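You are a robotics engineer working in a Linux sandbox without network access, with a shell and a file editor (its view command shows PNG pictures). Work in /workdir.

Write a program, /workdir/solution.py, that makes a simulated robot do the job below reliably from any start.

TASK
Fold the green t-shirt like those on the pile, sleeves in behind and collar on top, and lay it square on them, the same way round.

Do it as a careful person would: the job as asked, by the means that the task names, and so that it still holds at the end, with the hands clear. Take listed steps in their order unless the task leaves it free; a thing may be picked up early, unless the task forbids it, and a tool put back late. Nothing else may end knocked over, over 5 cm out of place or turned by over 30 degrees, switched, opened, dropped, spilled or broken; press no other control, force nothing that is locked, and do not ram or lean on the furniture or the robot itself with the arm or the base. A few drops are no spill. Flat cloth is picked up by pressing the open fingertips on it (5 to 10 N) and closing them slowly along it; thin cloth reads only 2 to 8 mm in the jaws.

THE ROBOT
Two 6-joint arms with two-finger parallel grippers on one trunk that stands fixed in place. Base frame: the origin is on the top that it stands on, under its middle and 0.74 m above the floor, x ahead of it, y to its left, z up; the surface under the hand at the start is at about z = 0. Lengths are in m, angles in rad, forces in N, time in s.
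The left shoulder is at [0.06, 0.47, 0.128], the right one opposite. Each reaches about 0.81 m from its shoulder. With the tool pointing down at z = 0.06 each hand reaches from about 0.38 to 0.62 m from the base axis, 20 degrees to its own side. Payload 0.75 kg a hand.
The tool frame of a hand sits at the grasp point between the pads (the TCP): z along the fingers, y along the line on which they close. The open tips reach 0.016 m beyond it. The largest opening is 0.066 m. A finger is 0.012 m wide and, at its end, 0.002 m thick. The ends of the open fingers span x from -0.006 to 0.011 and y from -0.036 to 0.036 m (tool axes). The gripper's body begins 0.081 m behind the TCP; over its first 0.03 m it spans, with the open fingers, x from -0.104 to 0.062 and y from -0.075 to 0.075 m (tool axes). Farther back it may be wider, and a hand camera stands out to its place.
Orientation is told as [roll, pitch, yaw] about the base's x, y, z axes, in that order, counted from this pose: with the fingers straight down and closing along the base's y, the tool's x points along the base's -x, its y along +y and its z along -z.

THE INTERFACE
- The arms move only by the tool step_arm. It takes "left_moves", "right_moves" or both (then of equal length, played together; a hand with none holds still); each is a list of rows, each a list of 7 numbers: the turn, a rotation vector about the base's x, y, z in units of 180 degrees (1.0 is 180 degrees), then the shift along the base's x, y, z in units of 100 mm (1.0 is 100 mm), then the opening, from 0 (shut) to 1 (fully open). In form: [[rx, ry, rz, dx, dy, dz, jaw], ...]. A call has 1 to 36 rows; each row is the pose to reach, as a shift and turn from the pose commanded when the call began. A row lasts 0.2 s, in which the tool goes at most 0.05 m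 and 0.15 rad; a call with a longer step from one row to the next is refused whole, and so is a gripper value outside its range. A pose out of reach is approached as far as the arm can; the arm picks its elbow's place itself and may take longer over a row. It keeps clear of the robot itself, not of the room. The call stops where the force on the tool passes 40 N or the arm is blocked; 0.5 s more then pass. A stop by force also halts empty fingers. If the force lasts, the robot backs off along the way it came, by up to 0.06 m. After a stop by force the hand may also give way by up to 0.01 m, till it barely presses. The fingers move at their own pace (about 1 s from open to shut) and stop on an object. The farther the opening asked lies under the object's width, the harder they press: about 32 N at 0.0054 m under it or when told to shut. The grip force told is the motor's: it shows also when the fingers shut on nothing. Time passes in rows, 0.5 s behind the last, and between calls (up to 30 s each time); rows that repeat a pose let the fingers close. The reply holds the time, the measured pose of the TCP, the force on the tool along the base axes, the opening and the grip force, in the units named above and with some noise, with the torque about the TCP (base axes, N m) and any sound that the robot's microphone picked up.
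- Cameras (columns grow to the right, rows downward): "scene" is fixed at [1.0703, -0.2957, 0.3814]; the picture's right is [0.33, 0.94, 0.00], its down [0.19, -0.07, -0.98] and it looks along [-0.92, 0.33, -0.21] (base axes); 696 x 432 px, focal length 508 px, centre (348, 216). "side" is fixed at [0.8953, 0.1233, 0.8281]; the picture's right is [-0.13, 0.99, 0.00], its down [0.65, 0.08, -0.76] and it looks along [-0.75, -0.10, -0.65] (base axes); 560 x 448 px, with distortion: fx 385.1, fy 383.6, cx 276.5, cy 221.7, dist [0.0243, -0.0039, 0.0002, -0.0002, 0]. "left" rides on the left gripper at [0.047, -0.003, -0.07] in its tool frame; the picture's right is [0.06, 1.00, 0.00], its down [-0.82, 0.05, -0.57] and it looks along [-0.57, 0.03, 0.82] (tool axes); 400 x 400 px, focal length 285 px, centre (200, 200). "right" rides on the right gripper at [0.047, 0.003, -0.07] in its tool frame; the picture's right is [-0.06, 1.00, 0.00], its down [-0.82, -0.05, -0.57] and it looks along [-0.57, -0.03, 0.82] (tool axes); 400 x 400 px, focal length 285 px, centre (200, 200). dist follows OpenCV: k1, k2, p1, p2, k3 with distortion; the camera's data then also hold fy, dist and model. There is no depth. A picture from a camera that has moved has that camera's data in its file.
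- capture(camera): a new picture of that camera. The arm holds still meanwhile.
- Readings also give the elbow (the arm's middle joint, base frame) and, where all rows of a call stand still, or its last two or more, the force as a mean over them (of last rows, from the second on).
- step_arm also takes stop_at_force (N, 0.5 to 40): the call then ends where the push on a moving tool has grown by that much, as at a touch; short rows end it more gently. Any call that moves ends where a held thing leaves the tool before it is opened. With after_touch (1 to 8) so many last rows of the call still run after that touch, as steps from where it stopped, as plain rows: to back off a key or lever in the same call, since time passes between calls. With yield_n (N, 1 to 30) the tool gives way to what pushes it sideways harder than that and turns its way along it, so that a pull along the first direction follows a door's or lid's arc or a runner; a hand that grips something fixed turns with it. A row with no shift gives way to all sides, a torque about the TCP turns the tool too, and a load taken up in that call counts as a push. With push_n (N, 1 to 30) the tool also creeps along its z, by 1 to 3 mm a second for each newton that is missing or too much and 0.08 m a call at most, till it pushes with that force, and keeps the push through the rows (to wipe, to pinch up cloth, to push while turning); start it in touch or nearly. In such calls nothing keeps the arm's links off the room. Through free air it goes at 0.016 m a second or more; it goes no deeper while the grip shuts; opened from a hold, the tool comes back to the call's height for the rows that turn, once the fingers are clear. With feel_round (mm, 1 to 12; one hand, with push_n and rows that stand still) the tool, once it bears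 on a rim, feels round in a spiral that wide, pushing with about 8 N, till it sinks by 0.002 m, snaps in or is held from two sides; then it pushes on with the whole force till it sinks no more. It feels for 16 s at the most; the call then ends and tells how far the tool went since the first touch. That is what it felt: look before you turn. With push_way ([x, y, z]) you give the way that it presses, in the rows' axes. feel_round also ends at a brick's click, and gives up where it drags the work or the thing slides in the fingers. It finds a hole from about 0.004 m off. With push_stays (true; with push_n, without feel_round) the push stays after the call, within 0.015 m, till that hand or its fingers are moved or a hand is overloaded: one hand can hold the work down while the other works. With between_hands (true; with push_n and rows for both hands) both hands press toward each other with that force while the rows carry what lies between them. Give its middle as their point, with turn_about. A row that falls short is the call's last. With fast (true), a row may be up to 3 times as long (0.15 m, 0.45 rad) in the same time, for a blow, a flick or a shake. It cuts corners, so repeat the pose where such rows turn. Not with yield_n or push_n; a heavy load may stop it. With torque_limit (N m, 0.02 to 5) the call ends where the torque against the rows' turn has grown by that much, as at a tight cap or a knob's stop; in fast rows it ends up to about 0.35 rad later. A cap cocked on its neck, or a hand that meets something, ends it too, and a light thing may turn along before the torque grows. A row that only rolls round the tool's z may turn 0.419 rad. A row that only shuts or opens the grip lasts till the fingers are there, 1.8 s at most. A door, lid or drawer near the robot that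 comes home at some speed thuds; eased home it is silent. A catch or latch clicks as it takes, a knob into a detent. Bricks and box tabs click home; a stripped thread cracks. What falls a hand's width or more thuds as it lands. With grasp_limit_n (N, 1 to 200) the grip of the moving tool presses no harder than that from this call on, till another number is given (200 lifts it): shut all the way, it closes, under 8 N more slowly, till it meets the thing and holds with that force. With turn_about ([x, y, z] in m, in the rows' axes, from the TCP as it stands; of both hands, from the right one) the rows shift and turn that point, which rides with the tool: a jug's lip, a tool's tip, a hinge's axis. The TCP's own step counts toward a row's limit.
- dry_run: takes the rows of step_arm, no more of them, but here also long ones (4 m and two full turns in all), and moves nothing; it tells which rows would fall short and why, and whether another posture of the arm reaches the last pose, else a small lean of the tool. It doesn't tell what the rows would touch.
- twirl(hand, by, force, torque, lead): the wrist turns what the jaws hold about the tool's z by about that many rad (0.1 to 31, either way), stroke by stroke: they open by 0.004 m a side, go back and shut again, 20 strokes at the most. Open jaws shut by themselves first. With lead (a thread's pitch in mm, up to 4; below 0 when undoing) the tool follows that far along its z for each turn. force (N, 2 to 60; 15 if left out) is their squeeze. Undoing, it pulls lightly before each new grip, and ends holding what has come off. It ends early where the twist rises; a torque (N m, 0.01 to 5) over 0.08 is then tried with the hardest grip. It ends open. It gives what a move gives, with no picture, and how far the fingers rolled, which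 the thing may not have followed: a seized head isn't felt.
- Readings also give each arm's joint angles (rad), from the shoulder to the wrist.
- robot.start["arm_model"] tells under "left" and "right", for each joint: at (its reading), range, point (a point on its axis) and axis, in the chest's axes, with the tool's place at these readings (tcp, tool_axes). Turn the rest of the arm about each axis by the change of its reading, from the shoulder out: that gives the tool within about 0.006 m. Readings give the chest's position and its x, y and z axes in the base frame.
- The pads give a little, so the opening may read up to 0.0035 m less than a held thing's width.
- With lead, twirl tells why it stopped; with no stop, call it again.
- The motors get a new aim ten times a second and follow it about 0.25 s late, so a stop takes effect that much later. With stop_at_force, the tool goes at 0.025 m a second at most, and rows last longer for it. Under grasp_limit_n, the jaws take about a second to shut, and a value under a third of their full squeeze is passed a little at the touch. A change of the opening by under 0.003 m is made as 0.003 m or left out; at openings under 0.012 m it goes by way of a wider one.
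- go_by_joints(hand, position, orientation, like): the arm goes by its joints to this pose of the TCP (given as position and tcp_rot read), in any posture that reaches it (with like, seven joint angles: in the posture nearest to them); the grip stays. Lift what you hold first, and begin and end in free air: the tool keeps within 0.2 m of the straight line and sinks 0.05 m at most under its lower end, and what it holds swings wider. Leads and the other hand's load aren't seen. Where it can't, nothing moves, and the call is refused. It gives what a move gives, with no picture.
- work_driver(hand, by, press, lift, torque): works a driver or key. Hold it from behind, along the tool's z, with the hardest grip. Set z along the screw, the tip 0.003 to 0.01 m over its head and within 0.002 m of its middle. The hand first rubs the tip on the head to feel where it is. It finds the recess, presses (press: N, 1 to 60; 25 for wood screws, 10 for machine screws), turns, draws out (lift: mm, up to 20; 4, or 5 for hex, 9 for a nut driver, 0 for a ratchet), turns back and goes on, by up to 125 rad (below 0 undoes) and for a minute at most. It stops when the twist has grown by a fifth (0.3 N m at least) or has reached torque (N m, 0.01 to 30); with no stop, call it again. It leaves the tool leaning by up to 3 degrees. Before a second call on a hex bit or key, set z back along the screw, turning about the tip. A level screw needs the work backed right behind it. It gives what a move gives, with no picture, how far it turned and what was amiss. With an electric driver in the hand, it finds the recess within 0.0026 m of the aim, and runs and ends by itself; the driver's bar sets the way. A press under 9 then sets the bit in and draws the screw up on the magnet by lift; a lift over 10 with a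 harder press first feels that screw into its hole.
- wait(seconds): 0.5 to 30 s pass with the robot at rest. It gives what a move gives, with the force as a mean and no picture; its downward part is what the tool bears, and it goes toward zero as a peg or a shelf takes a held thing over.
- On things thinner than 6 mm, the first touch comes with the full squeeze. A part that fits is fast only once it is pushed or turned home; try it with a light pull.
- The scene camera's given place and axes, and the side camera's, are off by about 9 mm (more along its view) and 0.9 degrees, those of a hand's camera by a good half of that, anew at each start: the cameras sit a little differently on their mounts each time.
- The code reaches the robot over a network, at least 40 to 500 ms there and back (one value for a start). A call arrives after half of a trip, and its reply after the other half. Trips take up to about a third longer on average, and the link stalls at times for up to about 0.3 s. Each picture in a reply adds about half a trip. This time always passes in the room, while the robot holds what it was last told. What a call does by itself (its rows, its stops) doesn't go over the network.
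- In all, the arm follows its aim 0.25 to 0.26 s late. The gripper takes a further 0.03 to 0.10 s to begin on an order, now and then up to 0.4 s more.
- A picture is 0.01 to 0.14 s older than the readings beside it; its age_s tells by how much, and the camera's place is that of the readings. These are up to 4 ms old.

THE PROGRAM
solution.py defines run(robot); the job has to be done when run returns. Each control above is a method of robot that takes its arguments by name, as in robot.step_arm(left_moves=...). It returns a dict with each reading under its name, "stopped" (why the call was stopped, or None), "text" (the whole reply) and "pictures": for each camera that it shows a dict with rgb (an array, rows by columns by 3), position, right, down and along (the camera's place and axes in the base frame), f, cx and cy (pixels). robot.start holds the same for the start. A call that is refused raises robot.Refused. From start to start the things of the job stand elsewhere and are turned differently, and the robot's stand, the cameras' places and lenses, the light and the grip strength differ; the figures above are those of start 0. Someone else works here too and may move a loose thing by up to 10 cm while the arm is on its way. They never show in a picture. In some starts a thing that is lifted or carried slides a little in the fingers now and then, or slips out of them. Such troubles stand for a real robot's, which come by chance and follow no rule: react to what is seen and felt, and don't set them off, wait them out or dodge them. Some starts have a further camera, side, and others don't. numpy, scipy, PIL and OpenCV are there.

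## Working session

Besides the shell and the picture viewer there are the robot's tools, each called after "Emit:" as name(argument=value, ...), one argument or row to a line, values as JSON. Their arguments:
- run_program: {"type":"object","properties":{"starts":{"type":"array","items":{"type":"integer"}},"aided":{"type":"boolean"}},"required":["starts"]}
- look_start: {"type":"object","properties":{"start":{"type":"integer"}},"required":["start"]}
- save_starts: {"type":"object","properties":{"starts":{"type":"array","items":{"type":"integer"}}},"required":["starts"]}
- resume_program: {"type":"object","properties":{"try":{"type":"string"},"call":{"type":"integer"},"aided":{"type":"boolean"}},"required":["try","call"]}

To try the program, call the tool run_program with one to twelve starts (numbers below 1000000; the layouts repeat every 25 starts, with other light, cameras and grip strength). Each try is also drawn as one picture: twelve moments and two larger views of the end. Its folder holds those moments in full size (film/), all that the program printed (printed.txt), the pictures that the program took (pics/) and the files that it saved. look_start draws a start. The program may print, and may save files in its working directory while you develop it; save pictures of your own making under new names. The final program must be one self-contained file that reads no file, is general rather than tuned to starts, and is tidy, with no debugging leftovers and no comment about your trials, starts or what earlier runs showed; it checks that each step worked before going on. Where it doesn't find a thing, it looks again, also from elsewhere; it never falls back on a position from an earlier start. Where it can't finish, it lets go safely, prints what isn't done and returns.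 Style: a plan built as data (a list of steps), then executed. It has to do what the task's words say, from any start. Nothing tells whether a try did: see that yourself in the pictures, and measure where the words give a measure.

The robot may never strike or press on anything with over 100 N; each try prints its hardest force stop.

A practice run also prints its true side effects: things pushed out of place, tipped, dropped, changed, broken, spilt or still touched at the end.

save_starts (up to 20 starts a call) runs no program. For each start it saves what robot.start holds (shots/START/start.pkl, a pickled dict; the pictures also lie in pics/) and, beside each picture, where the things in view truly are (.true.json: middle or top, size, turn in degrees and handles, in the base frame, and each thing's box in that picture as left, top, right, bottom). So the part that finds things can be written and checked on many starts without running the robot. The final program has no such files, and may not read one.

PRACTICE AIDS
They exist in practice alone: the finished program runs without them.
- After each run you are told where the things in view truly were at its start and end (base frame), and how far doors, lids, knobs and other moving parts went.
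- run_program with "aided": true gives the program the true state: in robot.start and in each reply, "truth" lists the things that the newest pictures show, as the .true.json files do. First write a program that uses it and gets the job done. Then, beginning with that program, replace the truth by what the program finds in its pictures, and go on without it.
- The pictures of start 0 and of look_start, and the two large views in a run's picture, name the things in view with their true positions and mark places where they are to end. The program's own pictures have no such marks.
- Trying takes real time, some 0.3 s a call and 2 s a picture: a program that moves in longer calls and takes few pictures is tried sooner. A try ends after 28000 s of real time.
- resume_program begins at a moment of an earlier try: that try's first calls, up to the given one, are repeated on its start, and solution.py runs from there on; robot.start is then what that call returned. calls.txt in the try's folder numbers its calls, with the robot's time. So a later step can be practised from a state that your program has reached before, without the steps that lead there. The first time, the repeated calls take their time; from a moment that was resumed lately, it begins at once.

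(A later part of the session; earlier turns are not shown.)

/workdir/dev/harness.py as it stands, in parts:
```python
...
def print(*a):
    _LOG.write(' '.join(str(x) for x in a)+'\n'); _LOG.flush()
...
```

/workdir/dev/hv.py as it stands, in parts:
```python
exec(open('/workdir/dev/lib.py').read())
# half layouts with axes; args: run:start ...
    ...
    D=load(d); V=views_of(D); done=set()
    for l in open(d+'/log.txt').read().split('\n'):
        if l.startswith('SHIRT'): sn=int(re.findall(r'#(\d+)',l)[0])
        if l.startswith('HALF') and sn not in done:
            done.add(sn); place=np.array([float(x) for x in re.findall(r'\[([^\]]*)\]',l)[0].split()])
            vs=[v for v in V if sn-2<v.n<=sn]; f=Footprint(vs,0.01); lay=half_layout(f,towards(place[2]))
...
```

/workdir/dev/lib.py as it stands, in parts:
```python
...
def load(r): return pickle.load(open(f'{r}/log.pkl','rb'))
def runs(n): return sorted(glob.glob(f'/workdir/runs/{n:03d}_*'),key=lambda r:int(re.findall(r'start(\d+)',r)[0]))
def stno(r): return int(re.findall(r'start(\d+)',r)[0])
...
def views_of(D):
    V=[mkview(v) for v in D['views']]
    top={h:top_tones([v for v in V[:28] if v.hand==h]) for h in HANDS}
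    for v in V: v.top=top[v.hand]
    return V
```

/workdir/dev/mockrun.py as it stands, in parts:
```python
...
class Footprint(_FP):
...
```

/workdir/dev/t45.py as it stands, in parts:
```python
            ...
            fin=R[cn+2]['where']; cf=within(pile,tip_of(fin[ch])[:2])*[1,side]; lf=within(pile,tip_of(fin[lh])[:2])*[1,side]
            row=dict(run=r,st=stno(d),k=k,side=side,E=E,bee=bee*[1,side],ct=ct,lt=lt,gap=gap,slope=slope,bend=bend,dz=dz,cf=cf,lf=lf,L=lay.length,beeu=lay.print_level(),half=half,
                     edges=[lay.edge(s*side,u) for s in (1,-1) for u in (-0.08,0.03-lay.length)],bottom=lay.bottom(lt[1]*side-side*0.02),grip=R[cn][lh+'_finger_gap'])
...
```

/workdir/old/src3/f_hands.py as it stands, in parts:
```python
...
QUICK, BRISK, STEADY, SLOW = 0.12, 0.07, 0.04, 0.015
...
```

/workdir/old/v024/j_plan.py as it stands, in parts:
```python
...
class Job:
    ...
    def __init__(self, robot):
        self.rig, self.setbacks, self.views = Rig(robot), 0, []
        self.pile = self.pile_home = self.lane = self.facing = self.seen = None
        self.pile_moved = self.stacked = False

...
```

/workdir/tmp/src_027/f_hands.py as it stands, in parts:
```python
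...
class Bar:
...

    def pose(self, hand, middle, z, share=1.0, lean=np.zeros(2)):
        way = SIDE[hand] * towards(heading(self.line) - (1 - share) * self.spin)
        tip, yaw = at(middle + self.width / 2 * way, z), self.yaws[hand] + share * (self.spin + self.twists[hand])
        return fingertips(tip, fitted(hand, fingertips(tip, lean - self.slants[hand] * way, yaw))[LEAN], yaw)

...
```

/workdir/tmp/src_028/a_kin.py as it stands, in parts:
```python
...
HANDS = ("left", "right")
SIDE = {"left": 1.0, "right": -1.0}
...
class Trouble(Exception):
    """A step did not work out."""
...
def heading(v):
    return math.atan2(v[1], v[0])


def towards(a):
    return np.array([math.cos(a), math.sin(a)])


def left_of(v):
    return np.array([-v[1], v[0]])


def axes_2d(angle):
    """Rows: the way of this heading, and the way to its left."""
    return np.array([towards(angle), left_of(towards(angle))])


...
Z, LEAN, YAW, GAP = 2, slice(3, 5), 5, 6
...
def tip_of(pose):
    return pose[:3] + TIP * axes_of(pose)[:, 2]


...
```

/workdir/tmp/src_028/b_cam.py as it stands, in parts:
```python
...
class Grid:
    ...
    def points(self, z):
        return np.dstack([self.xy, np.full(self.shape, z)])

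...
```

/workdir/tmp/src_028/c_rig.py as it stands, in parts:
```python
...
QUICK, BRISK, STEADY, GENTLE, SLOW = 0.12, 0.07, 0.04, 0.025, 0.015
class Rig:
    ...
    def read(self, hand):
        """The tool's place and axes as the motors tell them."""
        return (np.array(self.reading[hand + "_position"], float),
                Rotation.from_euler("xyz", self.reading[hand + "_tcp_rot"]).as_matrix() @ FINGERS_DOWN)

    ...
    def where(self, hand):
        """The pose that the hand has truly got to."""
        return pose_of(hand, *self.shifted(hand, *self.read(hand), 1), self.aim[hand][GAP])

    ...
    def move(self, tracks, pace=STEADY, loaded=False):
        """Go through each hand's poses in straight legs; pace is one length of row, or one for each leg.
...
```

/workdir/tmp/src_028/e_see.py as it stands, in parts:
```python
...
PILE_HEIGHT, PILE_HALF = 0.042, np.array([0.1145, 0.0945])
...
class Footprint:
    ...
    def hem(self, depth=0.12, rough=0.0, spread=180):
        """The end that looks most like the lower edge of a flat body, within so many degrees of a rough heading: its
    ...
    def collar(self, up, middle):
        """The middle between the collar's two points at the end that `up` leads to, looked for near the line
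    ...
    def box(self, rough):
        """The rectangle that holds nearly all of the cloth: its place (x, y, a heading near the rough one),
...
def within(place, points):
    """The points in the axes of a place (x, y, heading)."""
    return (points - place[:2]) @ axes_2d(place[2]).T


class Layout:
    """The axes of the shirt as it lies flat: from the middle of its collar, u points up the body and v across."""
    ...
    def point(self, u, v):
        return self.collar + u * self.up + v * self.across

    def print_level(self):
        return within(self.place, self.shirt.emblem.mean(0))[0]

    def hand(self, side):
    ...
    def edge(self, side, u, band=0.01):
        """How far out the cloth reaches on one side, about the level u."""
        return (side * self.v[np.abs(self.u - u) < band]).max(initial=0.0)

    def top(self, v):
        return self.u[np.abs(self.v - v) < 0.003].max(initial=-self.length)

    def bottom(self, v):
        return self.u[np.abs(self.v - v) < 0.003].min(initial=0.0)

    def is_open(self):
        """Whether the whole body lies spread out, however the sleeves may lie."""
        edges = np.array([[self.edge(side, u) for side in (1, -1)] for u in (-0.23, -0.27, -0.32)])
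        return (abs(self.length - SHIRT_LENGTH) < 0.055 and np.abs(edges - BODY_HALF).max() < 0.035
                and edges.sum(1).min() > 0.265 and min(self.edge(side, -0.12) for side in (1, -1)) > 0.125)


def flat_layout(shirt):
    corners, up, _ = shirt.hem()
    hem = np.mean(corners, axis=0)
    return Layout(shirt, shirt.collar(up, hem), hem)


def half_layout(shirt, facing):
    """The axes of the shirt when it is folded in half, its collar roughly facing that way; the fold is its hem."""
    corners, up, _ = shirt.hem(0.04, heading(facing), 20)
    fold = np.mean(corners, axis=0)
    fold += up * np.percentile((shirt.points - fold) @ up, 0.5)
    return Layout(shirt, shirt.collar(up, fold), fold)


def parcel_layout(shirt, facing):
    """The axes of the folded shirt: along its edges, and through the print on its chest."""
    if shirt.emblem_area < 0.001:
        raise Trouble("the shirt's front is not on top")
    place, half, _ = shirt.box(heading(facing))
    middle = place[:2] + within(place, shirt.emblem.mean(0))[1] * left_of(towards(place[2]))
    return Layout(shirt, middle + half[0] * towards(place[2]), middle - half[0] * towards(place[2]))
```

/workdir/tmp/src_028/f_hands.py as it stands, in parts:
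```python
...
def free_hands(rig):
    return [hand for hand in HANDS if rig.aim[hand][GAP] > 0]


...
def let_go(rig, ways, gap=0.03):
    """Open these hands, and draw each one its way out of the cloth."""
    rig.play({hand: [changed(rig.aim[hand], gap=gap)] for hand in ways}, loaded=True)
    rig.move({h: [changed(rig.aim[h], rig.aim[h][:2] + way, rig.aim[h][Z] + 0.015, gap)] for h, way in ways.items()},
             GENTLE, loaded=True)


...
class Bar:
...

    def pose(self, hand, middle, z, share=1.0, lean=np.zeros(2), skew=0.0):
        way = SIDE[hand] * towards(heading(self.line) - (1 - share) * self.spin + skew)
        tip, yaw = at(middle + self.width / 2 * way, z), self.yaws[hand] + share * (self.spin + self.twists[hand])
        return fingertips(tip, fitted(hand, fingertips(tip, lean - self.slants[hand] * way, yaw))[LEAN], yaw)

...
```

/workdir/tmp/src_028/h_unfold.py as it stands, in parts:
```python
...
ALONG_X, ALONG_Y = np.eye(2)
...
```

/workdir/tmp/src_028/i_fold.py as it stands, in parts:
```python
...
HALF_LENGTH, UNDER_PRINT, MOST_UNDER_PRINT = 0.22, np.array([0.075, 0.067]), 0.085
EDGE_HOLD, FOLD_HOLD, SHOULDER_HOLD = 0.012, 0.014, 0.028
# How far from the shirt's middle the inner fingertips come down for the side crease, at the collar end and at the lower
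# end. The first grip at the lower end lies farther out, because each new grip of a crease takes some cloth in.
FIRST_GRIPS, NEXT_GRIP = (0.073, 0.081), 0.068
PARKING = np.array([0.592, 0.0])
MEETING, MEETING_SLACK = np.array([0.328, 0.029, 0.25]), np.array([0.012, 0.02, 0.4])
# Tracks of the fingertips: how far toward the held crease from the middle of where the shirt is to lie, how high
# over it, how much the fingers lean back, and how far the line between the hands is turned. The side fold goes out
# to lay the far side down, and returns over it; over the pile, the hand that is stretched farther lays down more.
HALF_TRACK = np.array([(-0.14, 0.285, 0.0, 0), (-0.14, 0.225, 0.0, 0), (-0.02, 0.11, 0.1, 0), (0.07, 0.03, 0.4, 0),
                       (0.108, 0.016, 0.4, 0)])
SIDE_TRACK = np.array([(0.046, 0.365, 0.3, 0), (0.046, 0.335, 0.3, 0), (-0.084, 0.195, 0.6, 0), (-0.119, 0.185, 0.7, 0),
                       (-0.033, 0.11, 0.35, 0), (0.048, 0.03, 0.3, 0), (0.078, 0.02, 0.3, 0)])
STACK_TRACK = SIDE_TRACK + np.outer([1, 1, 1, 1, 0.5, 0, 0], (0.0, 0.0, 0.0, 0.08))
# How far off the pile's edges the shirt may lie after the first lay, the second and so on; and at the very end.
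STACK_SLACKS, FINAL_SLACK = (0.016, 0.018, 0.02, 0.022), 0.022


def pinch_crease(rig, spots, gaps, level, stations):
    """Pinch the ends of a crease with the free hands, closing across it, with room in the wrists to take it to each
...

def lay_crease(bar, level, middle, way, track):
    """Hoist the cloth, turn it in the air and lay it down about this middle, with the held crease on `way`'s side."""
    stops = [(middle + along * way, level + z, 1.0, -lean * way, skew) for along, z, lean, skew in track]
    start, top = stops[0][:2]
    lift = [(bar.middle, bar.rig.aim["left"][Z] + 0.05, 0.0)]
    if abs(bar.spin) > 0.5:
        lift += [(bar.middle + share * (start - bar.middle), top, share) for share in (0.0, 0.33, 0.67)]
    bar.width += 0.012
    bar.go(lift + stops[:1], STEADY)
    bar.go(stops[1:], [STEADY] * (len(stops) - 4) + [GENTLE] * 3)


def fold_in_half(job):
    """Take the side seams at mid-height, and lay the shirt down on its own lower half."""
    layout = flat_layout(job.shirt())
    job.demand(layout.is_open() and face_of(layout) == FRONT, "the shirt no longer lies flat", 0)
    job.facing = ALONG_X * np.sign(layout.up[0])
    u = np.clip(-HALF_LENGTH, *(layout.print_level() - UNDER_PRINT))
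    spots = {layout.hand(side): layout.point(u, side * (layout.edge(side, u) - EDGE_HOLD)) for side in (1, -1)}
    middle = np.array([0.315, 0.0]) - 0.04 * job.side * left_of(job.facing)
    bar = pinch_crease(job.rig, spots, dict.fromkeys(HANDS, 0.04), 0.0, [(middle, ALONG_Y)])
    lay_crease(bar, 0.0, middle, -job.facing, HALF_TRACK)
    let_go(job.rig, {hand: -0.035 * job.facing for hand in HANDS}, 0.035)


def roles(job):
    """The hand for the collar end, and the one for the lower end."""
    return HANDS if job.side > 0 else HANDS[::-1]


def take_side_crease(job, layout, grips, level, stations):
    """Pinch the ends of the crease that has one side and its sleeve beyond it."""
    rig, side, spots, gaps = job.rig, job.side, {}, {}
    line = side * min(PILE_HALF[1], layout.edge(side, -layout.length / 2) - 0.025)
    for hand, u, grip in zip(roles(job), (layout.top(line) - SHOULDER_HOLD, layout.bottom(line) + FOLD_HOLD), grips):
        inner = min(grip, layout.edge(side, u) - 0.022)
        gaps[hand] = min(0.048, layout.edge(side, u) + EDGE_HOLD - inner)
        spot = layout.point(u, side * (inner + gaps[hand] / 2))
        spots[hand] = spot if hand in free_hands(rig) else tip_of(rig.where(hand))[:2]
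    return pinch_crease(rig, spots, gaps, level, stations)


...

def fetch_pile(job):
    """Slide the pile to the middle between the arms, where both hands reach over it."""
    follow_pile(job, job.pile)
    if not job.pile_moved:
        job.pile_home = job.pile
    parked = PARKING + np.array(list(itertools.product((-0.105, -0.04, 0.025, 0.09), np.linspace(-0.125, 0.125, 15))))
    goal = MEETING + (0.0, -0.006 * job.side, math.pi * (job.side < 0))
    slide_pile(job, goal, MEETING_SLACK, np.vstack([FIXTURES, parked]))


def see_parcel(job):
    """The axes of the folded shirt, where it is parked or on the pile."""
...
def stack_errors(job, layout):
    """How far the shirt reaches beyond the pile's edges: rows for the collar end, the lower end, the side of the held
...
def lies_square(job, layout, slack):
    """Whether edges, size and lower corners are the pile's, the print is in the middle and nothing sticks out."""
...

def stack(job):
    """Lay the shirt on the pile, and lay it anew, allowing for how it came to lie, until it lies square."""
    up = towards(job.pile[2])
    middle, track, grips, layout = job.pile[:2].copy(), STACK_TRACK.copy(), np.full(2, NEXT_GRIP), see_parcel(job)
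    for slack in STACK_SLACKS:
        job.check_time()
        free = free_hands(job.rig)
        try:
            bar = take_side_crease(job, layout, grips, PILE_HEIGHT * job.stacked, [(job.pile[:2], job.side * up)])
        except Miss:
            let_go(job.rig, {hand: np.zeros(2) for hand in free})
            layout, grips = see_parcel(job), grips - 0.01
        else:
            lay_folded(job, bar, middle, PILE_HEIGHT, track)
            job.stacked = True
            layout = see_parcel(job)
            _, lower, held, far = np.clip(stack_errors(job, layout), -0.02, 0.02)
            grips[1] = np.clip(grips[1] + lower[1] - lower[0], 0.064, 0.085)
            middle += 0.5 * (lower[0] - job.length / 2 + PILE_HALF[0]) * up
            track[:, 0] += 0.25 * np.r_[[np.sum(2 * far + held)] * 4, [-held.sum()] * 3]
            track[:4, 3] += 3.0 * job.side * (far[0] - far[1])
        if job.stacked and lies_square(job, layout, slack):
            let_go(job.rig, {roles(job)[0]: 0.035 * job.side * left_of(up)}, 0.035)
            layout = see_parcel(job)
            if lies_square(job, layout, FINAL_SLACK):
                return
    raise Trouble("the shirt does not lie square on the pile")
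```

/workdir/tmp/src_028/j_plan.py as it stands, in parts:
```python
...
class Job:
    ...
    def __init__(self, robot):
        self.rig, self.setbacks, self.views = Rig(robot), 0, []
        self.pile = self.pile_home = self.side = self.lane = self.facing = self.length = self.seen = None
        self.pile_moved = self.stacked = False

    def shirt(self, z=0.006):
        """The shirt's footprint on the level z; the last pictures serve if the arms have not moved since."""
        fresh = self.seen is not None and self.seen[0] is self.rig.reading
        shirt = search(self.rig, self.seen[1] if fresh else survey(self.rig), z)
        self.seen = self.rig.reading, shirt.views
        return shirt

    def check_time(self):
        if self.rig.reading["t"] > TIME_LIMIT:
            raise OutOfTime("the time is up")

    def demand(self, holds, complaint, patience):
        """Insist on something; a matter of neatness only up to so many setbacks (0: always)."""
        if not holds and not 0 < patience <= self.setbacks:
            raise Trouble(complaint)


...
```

View /workdir/tmp/a.jpg

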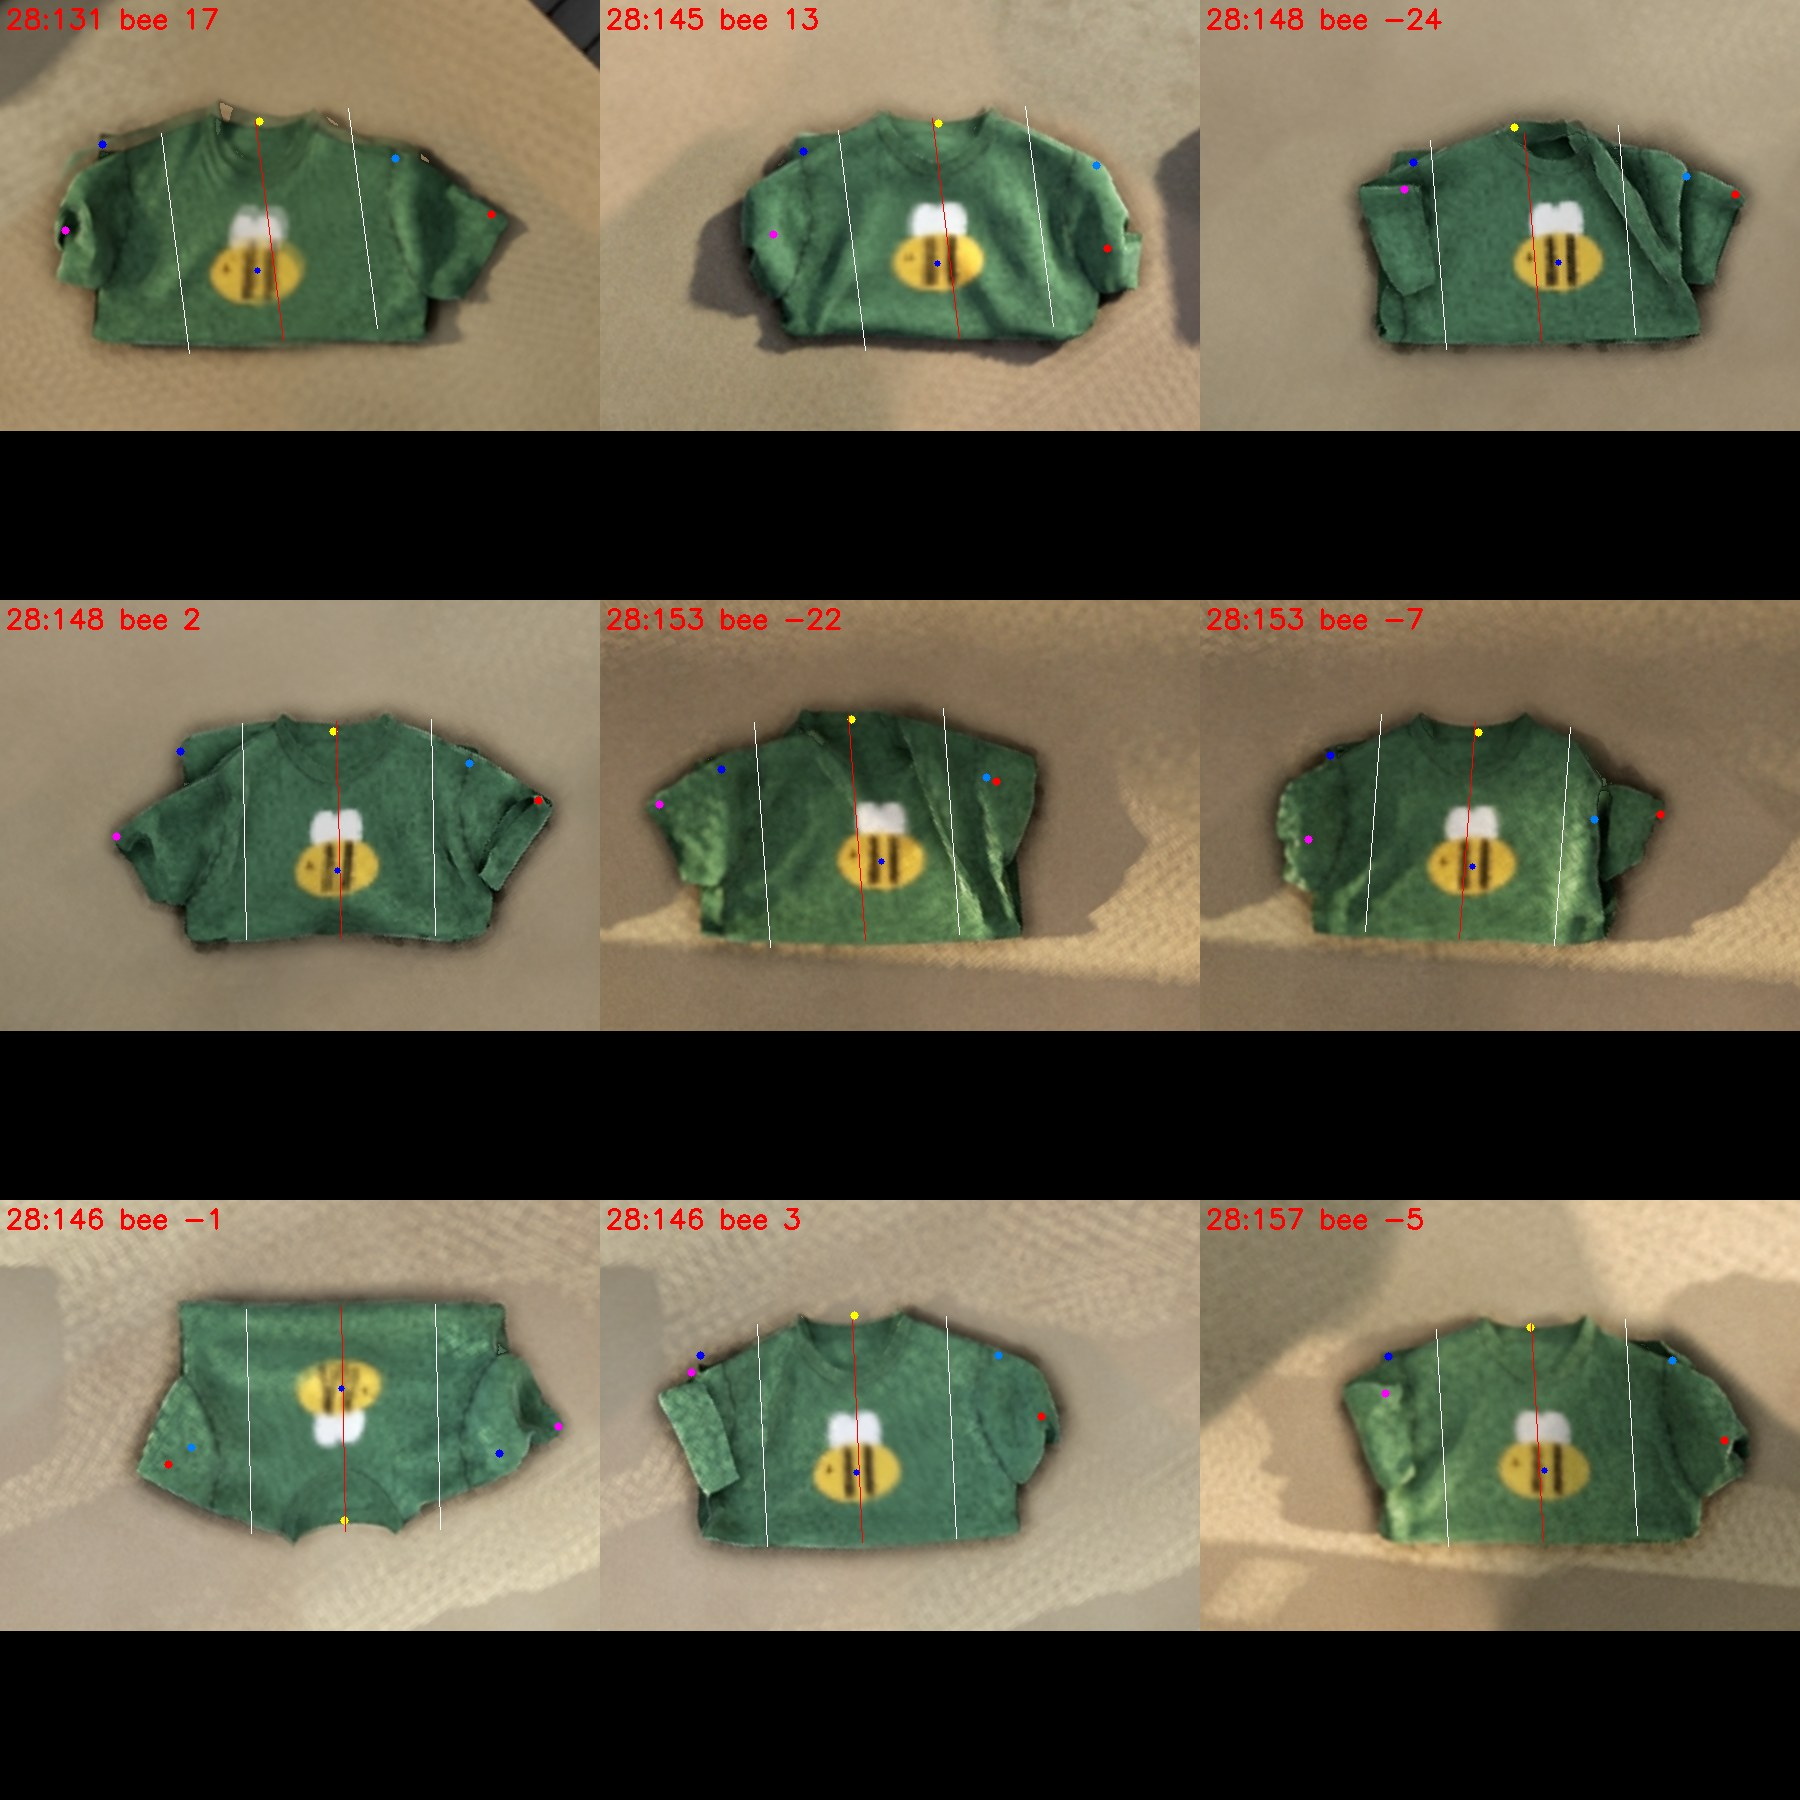

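```bash
cd /workdir && cat > dev/t48.py <<'E'
exec(open('/workdir/dev/lib.py').read())
def half2(shirt,facing):
    up=shirt.hem(0.04,heading(facing),20)[1]
    u,v=axes_2d(heading(up))@shirt.points.T; end=np.percentile(u,0.5)
    fold=np.array([end,np.median(v[u<end+0.025])])@axes_2d(heading(up))
    return Layout(shirt,shirt.collar(up,fold),fold),up
for r in map(int,sys.argv[1:]):
  for d in runs(r):
    D=load(d); V=views_of(D); done=set(); sns=[]
    for l in open(d+'/log.txt').read().split('\n'):
        if l.startswith('SHIRT'):
            sn=int(re.findall(r'#(\d+)',l)[0])
            if sn not in sns: sns.append(sn)
        if l.startswith('HALF') and sn not in done:
            done.add(sn); place=np.array([float(x) for x in re.findall(r'\[([^\]]*)\]',l)[0].split()])
            vs=[v for v in V if sn-2<v.n<=sn]; f=Footprint(vs,0.01); lay=half_layout(f,towards(place[2])); l2,up=half2(f,towards(place[2]))
            g=Footprint([v for v in V if sns[-2]-2<v.n<=sns[-2]],0.006); fl=flat_layout(g)
            t=[x for x in vs[-1].truth if 'green' in x['name']][0]; neck=np.array(t['neck'][:2])
            b=lambda l:within(l.place,l.shirt.emblem.mean(0))[1]*1e3 if l.shirt.emblem_area else 999
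            print(r,stno(d),'old bee %.0f new bee %.0f neck v %.0f ang %.2f | flat bee %.0f area %.3f L %.3f'%(b(lay),b(l2),within(l2.place,neck)[1]*1e3,l2.up@left_of(up),b(fl),g.area,fl.length),'edges',(1e3*np.array([fl.edge(s,u) for u in (-0.06,-0.12,-0.2) for s in (1,-1)])).round(0),'top',(1e3*np.array([fl.top(v) for v in (0.1,-0.1,0.14,-0.14)])).round(0),flush=True)
E
python dev/t48.py 26 27 28
```

```text
26 100 old bee 4 new bee 5 neck v -10 ang -0.03 | flat bee 3 area 0.130 L 0.415 edges [189. 163. 225. 216. 159. 146.] top [-29. -20. -47. -49.]
26 102 old bee 2 new bee 1 neck v -3 ang 0.00 | flat bee 3 area 0.124 L 0.392 edges [185. 193. 189. 175. 158. 154.] top [-24. -16. -42. -32.]
26 103 old bee -1 new bee 1 neck v 3 ang -0.01 | flat bee -3 area 0.133 L 0.411 edges [197. 193. 197. 192. 161. 160.] top [-27. -18. -56. -37.]
26 104 old bee -10 new bee -9 neck v -10 ang 0.10 | flat bee -6 area 0.124 L 0.377 edges [191. 211. 211. 191. 158. 155.] top [-36.  -5. -46. -21.]
26 104 old bee -4 new bee -3 neck v -5 ang 0.05 | flat bee -9 area 0.135 L 0.419 edges [178. 190. 185. 191. 156. 165.] top [-23. -24. -44. -38.]
26 106 old bee -5 new bee -6 neck v 14 ang -0.06 | flat bee -18 area 0.104 L 0.373 edges [170. 132. 145. 189. 130. 150.] top [-13. -27. -31. -75.]
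26 107 old bee -2 new bee -2 neck v 4 ang 0.07 | flat bee -8 area 0.136 L 0.418 edges [167. 192. 226. 199. 153. 168.] top [-29. -30. -55. -45.]
26 109 old bee 6 new bee 10 neck v -5 ang 0.03 | flat bee -3 area 0.123 L 0.388 edges [164. 196. 168. 236. 145. 168.] top [-24. -17. -46. -35.]
26 111 old bee -7 new bee -4 neck v -5 ang 0.05 | flat bee -9 area 0.131 L 0.416 edges [172. 187. 185. 183. 152. 164.] top [-27. -18. -48. -33.]
26 113 old bee 6 new bee 3 neck v 5 ang -0.02 | flat bee 18 area 0.105 L 0.382 edges [141. 117. 180. 160. 155. 129.] top [ -30.  -36.  -61. -100.]
26 114 old bee 6 new bee 5 neck v 0 ang 0.06 | flat bee 1 area 0.115 L 0.382 edges [155. 167. 214. 163. 138. 156.] top [-31. -23. -56. -36.]
26 114 old bee -3 new bee -2 neck v 4 ang 0.08 | flat bee -8 area 0.113 L 0.396 edges [148. 148. 213. 160. 150. 145.] top [-38. -21. -63. -38.]
26 115 old bee 0 new bee -5 neck v -6 ang 0.03 | flat bee -3 area 0.127 L 0.413 edges [119. 213. 153. 237. 151. 166.] top [ -37.  -30. -100.  -42.]
26 118 old bee 12 new bee 6 neck v -3 ang -0.00 | flat bee 16 area 0.133 L 0.403 edges [198. 197. 205. 194. 164. 152.] top [-28. -23. -43. -31.]
27 126 old bee 10 new bee 12 neck v 1 ang 0.03 | flat bee 13 area 0.115 L 0.365 edges [181. 191. 170. 173. 161. 149.] top [-11.  -7. -12.  -8.]
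27 126 old bee 2 new bee 2 neck v -2 ang 0.00 | flat bee 4 area 0.129 L 0.411 edges [194. 184. 183. 179. 155. 153.] top [-17. -24. -36. -34.]
27 127 old bee 1 new bee -5 neck v 1 ang -0.01 | flat bee -4 area 0.124 L 0.404 edges [185. 181. 182. 178. 153. 149.] top [-31. -23. -41. -48.]
27 130 old bee -2 new bee 1 neck v -77 ang 0.13 | flat bee -16 area 0.117 L 0.378 edges [175. 217. 159. 208. 128. 172.] top [-26.  -0. -45. -17.]
27 130 old bee -6 new bee -5 neck v -1 ang 0.01 | flat bee -13 area 0.123 L 0.373 edges [168. 207. 192. 231. 149. 162.] top [-26. -18. -49. -37.]
27 131 old bee -4 new bee -6 neck v -3 ang 0.02 | flat bee -11 area 0.142 L 0.426 edges [172. 185. 194. 241. 151. 167.] top [-32. -28. -34. -46.]
27 132 old bee -1 new bee -0 neck v 1 ang -0.00 | flat bee 1 area 0.117 L 0.370 edges [128. 209. 206. 178. 158. 144.] top [-57.   3. -72.  -5.]
27 132 old bee -5 new bee -6 neck v 5 ang 0.02 | flat bee 3 area 0.109 L 0.368 edges [196. 132. 183. 165. 155. 144.] top [-20. -26. -41. -79.]
27 135 old bee 8 new bee 4 neck v -1 ang -0.02 | flat bee 15 area 0.113 L 0.382 edges [181. 193. 162. 188. 154. 143.] top [-14. -59. -21. -66.]
27 138 old bee 6 new bee 7 neck v 5 ang 0.05 | flat bee 4 area 0.113 L 0.380 edges [146. 137. 195. 199. 140. 148.] top [-31. -31. -60. -68.]
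27 141 old bee 11 new bee 12 neck v -4 ang 0.01 | flat bee 20 area 0.118 L 0.376 edges [184. 143. 190. 195. 155. 148.] top [-20. -33. -42. -63.]
27 142 old bee 5 new bee 7 neck v -1 ang 0.01 | flat bee 6 area 0.122 L 0.384 edges [167. 183. 224. 184. 155. 151.] top [-25. -18. -45. -39.]
27 144 old bee 7 new bee 6 neck v 3 ang 0.01 | flat bee 5 area 0.114 L 0.371 edges [160. 140. 223. 179. 186. 150.] top [-31. -20. -55. -66.]
28 129 old bee -2 new bee -5 neck v 10 ang 0.00 | flat bee -9 area 0.121 L 0.393 edges [180. 164. 176. 214. 147. 158.] top [-24. -20. -46. -44.]
28 130 old bee -0 new bee -5 neck v 0 ang 0.00 | flat bee 7 area 0.107 L 0.383 edges [181. 109. 219. 166. 154. 133.] top [-16. -46. -42. -98.]
28 131 old bee 17 new bee 8 neck v -4 ang 0.05 | flat bee -9 area 0.138 L 0.413 edges [202. 182. 216. 230. 146. 176.] top [-22. -34. -26. -48.]
28 145 old bee 13 new bee -3 neck v -6 ang 0.03 | flat bee 7 area 0.120 L 0.391 edges [164. 142. 229. 203. 160. 130.] top [-24. -24. -47. -60.]
28 146 old bee -1 new bee -2 neck v -1 ang 0.02 | flat bee 4 area 0.123 L 0.385 edges [168. 187. 190. 161. 155. 156.] top [-47.  -5. -49. -16.]
28 146 old bee 3 new bee -4 neck v -2 ang -0.01 | flat bee -5 area 0.127 L 0.404 edges [199. 198. 177. 197. 144. 161.] top [-29. -14. -48. -29.]
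28 147 old bee -6 new bee -8 neck v 7 ang 0.10 | flat bee -19 area 0.122 L 0.404 edges [131. 199. 175. 217. 125. 163.] top [-47. -13. -74. -30.]
28 147 old bee -1 new bee -8 neck v 4 ang -0.09 | flat bee -1 area 0.120 L 0.384 edges [177. 197. 181. 223. 160. 151.] top [  2. -25. -18. -37.]
28 148 old bee -24 new bee -22 neck v 10 ang 0.09 | flat bee -17 area 0.123 L 0.393 edges [180. 196. 159. 189. 157. 153.] top [-24. -20. -43. -49.]
28 148 old bee 2 new bee 5 neck v 3 ang 0.02 | flat bee 11 area 0.106 L 0.369 edges [146. 173. 198. 161. 155. 126.] top [-24. -20. -60. -60.]
28 149 old bee -3 new bee -9 neck v -9 ang 0.00 | flat bee 0 area 0.130 L 0.404 edges [190. 206. 181. 187. 156. 160.] top [-15. -20. -35. -41.]
28 153 old bee -22 new bee -24 neck v -2 ang 0.05 | flat bee -43 area 0.117 L 0.384 edges [175. 197. 171. 182. 125. 179.] top [-25.   4. -43.  -7.]
28 153 old bee -7 new bee -3 neck v -6 ang -0.01 | flat bee 2 area 0.111 L 0.400 edges [182. 109. 239. 152. 158. 122.] top [ -23.  -46.  -47. -114.]
28 157 old bee -5 new bee -2 neck v 1 ang 0.06 | flat bee -8 area 0.112 L 0.368 edges [187. 153. 170. 218. 149. 154.] top [-20. -26. -38. -54.]
28 158 old bee 12 new bee 18 neck v 2 ang 0.08 | flat bee 20 area 0.124 L 0.380 edges [204. 201. 191. 177. 152. 154.] top [-12. -13. -27. -18.]
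28 158 old bee 5 new bee 5 neck v 1 ang -0.03 | flat bee 8 area 0.133 L 0.420 edges [188. 174. 184. 180. 161. 151.] top [-24. -23. -41. -43.]
28 162 old bee -2 new bee -9 neck v -2 ang -0.00 | flat bee -2 area 0.131 L 0.404 edges [185. 173. 176. 227. 154. 162.] top [-22. -19. -39. -44.]
```

```bash
cd /workdir && python - <<'E'
import re
p='src/e_see.py'; s=open(p).read()
s=s.replace('''    def is_open(self):
''','''    def lower_edge(self):
        """The slope of the lower edge's middle part, and how far that bends from a straight line."""
        across = (self.v.max() + self.v.min()) / 2 + np.linspace(-0.06, 0.06, 25)
        edge = np.array([self.bottom(v) for v in across])
        line = np.polyfit(across, edge, 1)
        return line[0], np.abs(edge - np.polyval(line, across)).max()

    def is_open(self):
''')
s=s.replace('''    def print_level(self):
        return within(self.place, self.shirt.emblem.mean(0))[0]
''','''    def print_spot(self):
        return within(self.place, self.shirt.emblem.mean(0))
''')
old=s[s.index('def half_layout'):]
new='''def half_layout(shirt, facing):
    """The axes of the shirt when it is folded in half, its collar roughly facing that way; the fold is its hem."""
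    axes = axes_2d(heading(shirt.hem(0.04, heading(facing), 20)[1]))
    u, v = axes @ shirt.points.T
    end = np.percentile(u, 0.5)
    fold = np.array([end, np.percentile(v[u < end + 0.03], (0.3, 99.7)).mean()]) @ axes
    return Layout(shirt, shirt.collar(axes[0], fold), fold)


def parcel_layout(shirt, facing):
    """The axes of the folded shirt: through the print, and halfway between along its sides and square to its end."""
    def through_print(up):
        middle = place[:2] + (shirt.emblem.mean(0) - place[:2]) @ left_of(up) * left_of(up)
        return Layout(shirt, middle + half[0] * up, middle - half[0] * up)

    if shirt.emblem_area < 0.001:
        raise Trouble("the shirt's front is not on top")
    place, half, _ = shirt.box(heading(facing))
    slope = through_print(towards(place[2])).lower_edge()[0]
    return through_print(towards(place[2] - np.clip(slope / 2, -0.1, 0.1)))
'''
s=s.replace(old,new); open(p,'w').write(s)
for p in ('src/h_unfold.py','src/i_fold.py'):
    s=open(p).read(); s=s.replace('print_level()','print_spot()[0]'); open(p,'w').write(s)
s=open('dev/t45.py').read()
s=s.replace("lay.print_level()","lay.print_spot()[0]")
s=s.replace("row=dict(run=r,","A=R[cn+2]['aim']; cc=within(pile,tip_of(A[ch])[:2])*[1,side]; lc=within(pile,tip_of(A[lh])[:2])*[1,side]\n            row=dict(cc=cc,lc=lc,run=r,")
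open('dev/t45.py','w').write(s)
E
cp tmp/lays.pkl tmp/lays_old.pkl; python dev/t45.py 26 27 28 >/dev/null; cat > dev/t49.py <<'E'
import pickle,numpy as np
np.set_printoptions(precision=2,suppress=True,linewidth=200)
rows=pickle.load(open('/workdir/tmp/lays.pkl','rb'))
def fit(name,y,**F):
    X=np.c_[np.array(list(F.values())).T,np.ones(len(y))]; w=np.linalg.lstsq(X,y,rcond=None)[0]
    print(f'  {name:10s}',' '.join(f'{k}:{x:.2f}' for k,x in zip(list(F)+['1'],w)),'res %.1f'%(y-X@w).std(),'sd %.1f'%y.std())
for name,S in (('first',[r for r in rows if r['k']==1 and r['bend']<0.01 and r['L']<0.245]),('second',[r for r in rows if r['k'] in(2,3) and r['bend']<0.01 and r['L']<0.245])):
    print(name,len(S)); g=lambda f:np.array([f(r) for r in S],float)
    E=np.array([r['E'] for r in S]); side=g(lambda r:r['side']); m=1e3
    inner=g(lambda r:r['lt'][1]-r['gap']/2)*m; ct=g(lambda r:r['ct'][1])*m; L=g(lambda r:r['L'])*m
    cv=g(lambda r:r['cc'][1])*m; lv=g(lambda r:r['lc'][1])*m
    place=g(lambda r:(r['cc'][0]+r['lc'][0])/2-(r['ct'][0]+r['lt'][0])/2-r['L']/2)*m
    shear=E[:,3]-E[:,2]; centre=(E[:,0]-(E[:,2]+E[:,3])/2)/2; size=E[:,0]+(E[:,2]+E[:,3])/2
    d=ct-inner
    print('  means d %.1f inner %.1f ct %.1f place %.1f cv %.1f lv %.1f'%(d.mean(),inner.mean(),ct.mean(),place.mean(),cv.mean(),lv.mean()))
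    fit('shear',shear,d=d); fit('shear',shear,d=d,side=side,slope=g(lambda r:r['slope'])*100)
    fit('centre-pl',centre-place,shear=shear,side=side); fit('centre',centre,place=place,shear=shear,side=side)
    fit('lowh+pl',E[:,2]+place,shear=shear,side=side,L=L-216)
    fit('size',size,L=L-216,shear=shear)
    bv=g(lambda r:r['bee'][1])*m; edge=g(lambda r:r['edges'][1])*m
    fit('bv',bv-lv+inner,side=side,d=d-20,gap=g(lambda r:r['gap'])*m-42)
    fit('held-bv',E[:,5]-bv,edge=edge-100,side=side)
    fit('held',E[:,5]-lv+78,over=edge-inner-30,side=side)
    fit('farc',E[:,6],side=side,ct=ct-84,inner=inner-64); fit('farl',E[:,7],side=side,ct=ct-84,inner=inner-64)
E
python dev/t49.py
```

```text
first 29
  means d 21.5 inner 62.5 ct 83.9 place -3.4 cv 79.1 lv 79.1
  shear      d:0.73 1:-5.70 res 4.7 sd 9.1
  shear      d:0.66 side:0.50 slope:0.24 1:-4.21 res 4.7 sd 9.1
  centre-pl  shear:-0.76 side:-1.41 1:8.78 res 6.3 sd 9.9
  centre     place:0.02 shear:-0.80 side:-2.54 1:5.85 res 5.3 sd 10.3
  lowh+pl    shear:0.27 side:1.60 L:0.72 1:-11.45 res 4.8 sd 7.0
  size       L:0.95 shear:-0.03 1:-4.69 res 6.1 sd 8.7
  bv         side:1.63 d:-0.37 gap:0.11 1:-12.75 res 4.4 sd 5.3
  held-bv    edge:0.71 side:2.76 1:-5.92 res 4.9 sd 9.3
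  held       over:0.56 side:3.19 1:-7.40 res 5.6 sd 8.2
  farc       side:0.51 ct:0.16 inner:-0.68 1:0.84 res 8.2 sd 9.9
  farl       side:-9.31 ct:0.22 inner:-0.63 1:-0.57 res 7.2 sd 10.7
second 35
  means d 29.8 inner 47.2 ct 77.0 place -0.6 cv 80.6 lv 80.6
  shear      d:0.44 1:0.86 res 5.5 sd 7.2
  shear      d:0.44 side:-1.66 slope:-0.04 1:1.24 res 5.3 sd 7.2
  centre-pl  shear:-0.69 side:-0.07 1:1.61 res 6.1 sd 7.8
  centre     place:0.56 shear:-0.45 side:1.19 1:-2.24 res 5.4 sd 7.2
  lowh+pl    shear:0.26 side:0.71 L:0.56 1:-7.83 res 4.7 sd 7.2
  size       L:1.02 shear:0.13 1:-11.71 res 6.0 sd 11.2
  bv         side:0.69 d:-0.34 gap:0.06 1:-13.18 res 5.2 sd 6.2
  held-bv    edge:0.85 side:2.10 1:-1.36 res 5.2 sd 9.8
  held       over:0.90 side:2.36 1:-6.55 res 4.3 sd 8.5
  farc       side:1.40 ct:0.28 inner:-0.18 1:-1.51 res 6.3 sd 6.9
  farl       side:1.05 ct:0.23 inner:-0.43 1:-0.60 res 8.5 sd 9.7
```

```bash
cd /workdir && python - <<'E'
p='src/i_fold.py'; s=open(p).read()
def rep(a,b,new):
    global s
    i=s.index(a); j=s.index(b,i); s=s[:i]+new+s[j:]
rep("# How far from the shirt's middle the inner","PARKING =",'''# How far from the shirt's middle line the side crease is held: first at the collar end and at the lower end, and later
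# on. A pinch has its hold a little outside the spot where its inner fingertip comes down.
FIRST_GRIPS, NEXT_GRIP, TAKEN_IN = (0.081, 0.089), 0.078, 0.008
''')
rep("# Tracks of the fingertips: how far toward","# How far off the pile",'''# Tracks of the fingertips: how far toward the held crease from the middle of where the shirt is to lie, how high
# over it, and how much the fingers lean back. The side fold goes out to lay the far side down, and returns over it;
# OUTWARD tells how much each of its stops belongs to the way out.
HALF_TRACK = np.array([(-0.14, 0.285, 0.0), (-0.14, 0.225, 0.0), (-0.02, 0.11, 0.1), (0.07, 0.03, 0.4),
                       (0.108, 0.016, 0.4)])
SIDE_TRACK = np.array([(0.046, 0.365, 0.3), (0.046, 0.335, 0.3), (-0.084, 0.195, 0.6), (-0.119, 0.185, 0.7),
                       (-0.033, 0.11, 0.35), (0.048, 0.03, 0.3), (NEXT_GRIP, 0.02, 0.3)])
OUTWARD = np.array([1.0, 1.0, 1.0, 1.0, 0.5, 0.1, 0.0])
# Over the pile, the hand that is stretched farther trails: what each hand adds on the way out and on the way back.
STACK_TRIMS = {"left": (0.007, 0.003), "right": (-0.017, -0.003)}
''')
rep("def lay_crease","def fold_in_half",'''def lay_crease(bar, level, middle, way, tracks):
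    """Hoist the cloth, turn it in the air and lay it down about this middle, with the held crease on `way`'s side."""
    lifts, lays, shares = {}, {}, (0.0, 0.33, 0.67) if abs(bar.spin) > 0.5 else ()
    bar.width += 0.012
    for hand, track in tracks.items():
        first, *stops = [(middle + along * way, level + z, 1.0, -lean * way) for along, z, lean in track]
        turn = [(bar.middle + share * (first[0] - bar.middle), first[1], share) for share in shares]
        lifts[hand] = [bar.pose(hand, *stop) for stop in [(bar.middle, bar.rig.aim[hand][Z] + 0.05, 0.0), *turn, first]]
        lays[hand] = [bar.pose(hand, *stop) for stop in stops]
    bar.rig.move(lifts, STEADY, loaded=True)
    bar.rig.move(lays, [STEADY] * (len(lays["left"]) - 3) + [GENTLE] * 3, loaded=True)


''')
s=s.replace("-job.facing, HALF_TRACK)","-job.facing, dict.fromkeys(HANDS, HALF_TRACK))")
rep("def take_side_crease","def fetch_pile",'''def onto_pile(place, xy):
    """The nearest point where a fingertip can press without slipping off the pile."""
    room = PILE_HALF - (0.012, 0.022)
    return place[:2] + np.clip(within(place, xy), -room, room) @ axes_2d(place[2])


def take_side_crease(job, layout, grips, stations):
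    """Pinch the ends of the crease that has one side and its sleeve beyond it; a hand that holds it already sets
    how far out the other one grips. Returns the bar, and where each hand has hold: up from the shirt's middle, and out."""
    rig, side, spots, gaps, holds = job.rig, job.side, {}, {}, {}
    line = side * min(PILE_HALF[1], layout.edge(side, -layout.length / 2) - 0.025)
    for hand, u, grip in zip(roles(job), (layout.top(line) - SHOULDER_HOLD, layout.bottom(line) + FOLD_HOLD), grips):
        if hand in free_hands(rig):
            edge = layout.edge(side, u)
            grip += np.clip(sum(hold[1] - NEXT_GRIP for held, hold in holds.items() if held not in gaps), -0.008, 0.022)
            inner = layout.point(u, side * min(grip - TAKEN_IN, edge - 0.022))
            u, v = within(layout.place, onto_pile(job.pile, inner) if job.stacked else inner) * (1, side)
            gaps[hand] = min(0.048, edge + EDGE_HOLD - v)
            spots[hand], holds[hand] = layout.point(u, side * (v + gaps[hand] / 2)), (u, v + TAKEN_IN)
        else:
            spots[hand] = tip_of(rig.where(hand))[:2]
            holds[hand] = within(layout.place, spots[hand]) * (1, side)
    bar = pinch_crease(rig, spots, gaps, PILE_HEIGHT * job.stacked, stations)
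    return bar, {hand: np.add(hold, (layout.length / 2, 0.0)) for hand, hold in holds.items()}


def lay_folded(job, bar, holds, middle, level, tracks):
    """Lay the shirt down from its side crease with both sides behind it, and free the hand at its lower end."""
    job.facing, way = job.side * bar.line, left_of(bar.line)
    lay_crease(bar, level, middle + np.mean([up for up, _ in holds.values()]) * job.facing, way, tracks)
    let_go(job.rig, {roles(job)[1]: 0.035 * way}, 0.035)


def fold_sides(job):
    """Fold the sides and sleeves behind, and put the shirt down beyond where the pile is to come."""
    layout = half_layout(job.shirt(0.01), job.facing)
    job.demand(layout.shirt.emblem_area > 0.001, "the shirt's front is not on top", 0)
    u, v = layout.print_spot()
    job.demand(abs(layout.length - 2 * PILE_HALF[0]) < 0.02 and layout.length + u < MOST_UNDER_PRINT,
               "the shirt is not folded at the right length", 5)
    job.demand(abs(v) < 0.016, "the shirt's front is creased", 4)
    job.demand(min(layout.edge(side, 0.03 - layout.length) for side in (1, -1)) > 0.13, "a side is rolled in", 3)
    bar, holds = take_side_crease(job, layout, FIRST_GRIPS, [(PARKING, ALONG_Y), (MEETING[:2], ALONG_X)])
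    lay_folded(job, bar, holds, PARKING, 0.0, dict.fromkeys(HANDS, np.maximum(SIDE_TRACK, (-0.113, 0.0, 0.0))))
    job.demand(see_parcel(job).lower_edge()[1] < 0.012, "the lower half bulges out", 5)


''')
i=s.index("def stack(job)")
s=s[:i]+'''def stack_tracks(layout, side, holds, trims):
    """For each hand the track that allows for how much cloth hangs from it. If the held crease is not as far from
    the print as the pile's edge is from its middle, the crease and the print share the difference."""
    shift, tracks = 0.37 * (PILE_HALF[1] + 0.011 - layout.edge(side, 0.03 - layout.length)), {}
    for hand, (_, reach) in holds.items():
        spare, (out, back) = reach - NEXT_GRIP, trims[hand] + (-shift, shift)
        tracks[hand] = SIDE_TRACK + np.outer(OUTWARD, (out, spare, 0)) + np.outer(1 - OUTWARD, (back + spare, 0, 0))
    return tracks


def stack(job):
    """Lay the shirt on the pile, and lay it anew, allowing for how it came to lie, until it lies square."""
    up, trims = towards(job.pile[2]), {hand: np.array(trim) for hand, trim in STACK_TRIMS.items()}
    middle, grips, layout = job.pile[:2] - 0.007 * up, np.full(2, NEXT_GRIP), see_parcel(job)
    for slack in STACK_SLACKS:
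        job.check_time()
        free = free_hands(job.rig)
        try:
            bar, holds = take_side_crease(job, layout, grips, [(job.pile[:2], job.side * up)])
        except Miss:
            let_go(job.rig, {hand: np.zeros(2) for hand in free})
            layout, grips = see_parcel(job), grips - 0.012
        else:
            lay_folded(job, bar, holds, middle, PILE_HEIGHT, stack_tracks(layout, job.side, holds, trims))
            job.stacked = True
            layout = see_parcel(job)
            _, lower, held, far = np.clip(stack_errors(job, layout), -0.02, 0.02)
            inward = np.clip(held[1] + job.side * within(job.pile, layout.shirt.emblem.mean(0))[1], -0.03, 0.03) / 4
            middle += 0.5 * (lower[0] - layout.length / 2 + PILE_HALF[0]) * up
            for hand, beyond in zip(roles(job), far):
                trims[hand] += (beyond + inward, -inward)
        if job.stacked and lies_square(job, layout, slack):
            let_go(job.rig, {roles(job)[0]: 0.035 * job.side * left_of(up)}, 0.035)
            layout = see_parcel(job)
            if lies_square(job, layout, FINAL_SLACK):
                return
    raise Trouble("the shirt does not lie square on the pile")
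'''
open(p,'w').write(s)
p='src/f_hands.py'; s=open(p).read()
s=s.replace('''lean=np.zeros(2), skew=0.0):
        way = SIDE[hand] * towards(heading(self.line) - (1 - share) * self.spin + skew)''','''lean=np.zeros(2)):
        way = SIDE[hand] * towards(heading(self.line) - (1 - share) * self.spin)''')
open(p,'w').write(s)
p='src/j_plan.py'; s=open(p).read()
s=s.replace("self.facing = self.length = self.seen","self.facing = self.seen"); open(p,'w').write(s)
E
cat > dev/t50.py <<'E'
exec(open('/workdir/dev/lib.py').read())
for r in map(int,sys.argv[1:]):
  for d in runs(r):
    D=load(d); R={e['n']:e for e in D['rec']}; out=[]
    for n,e in R.items():
        if 'push_n' in e.get('args',{}) and 'where' in e and n-1 in R and 'aim' in R[n-1]:
            for h in HANDS:
                if h+'_moves' in e['args'] or h in e.get('hands',[h]):
                    z0=tip_of(R[n-1]['aim'][h])[2]; z=tip_of(e['where'][h])[2]
                    if 0.04<z0<0.06 and R[n-1]['aim'][h][GAP]>0: out.append('%.0f'%((z-z0)*1e3))
    print(r,stno(d),out)
E
python dev/t50.py 27 28
```

```text
Traceback (most recent call last):
  File "/workdir/dev/t50.py", line 9, in <module>
    z0=tip_of(R[n-1]['aim'][h])[2]; z=tip_of(e['where'][h])[2]
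              ~~~~~~~~~~~~~^^^
KeyError: 'left'
```

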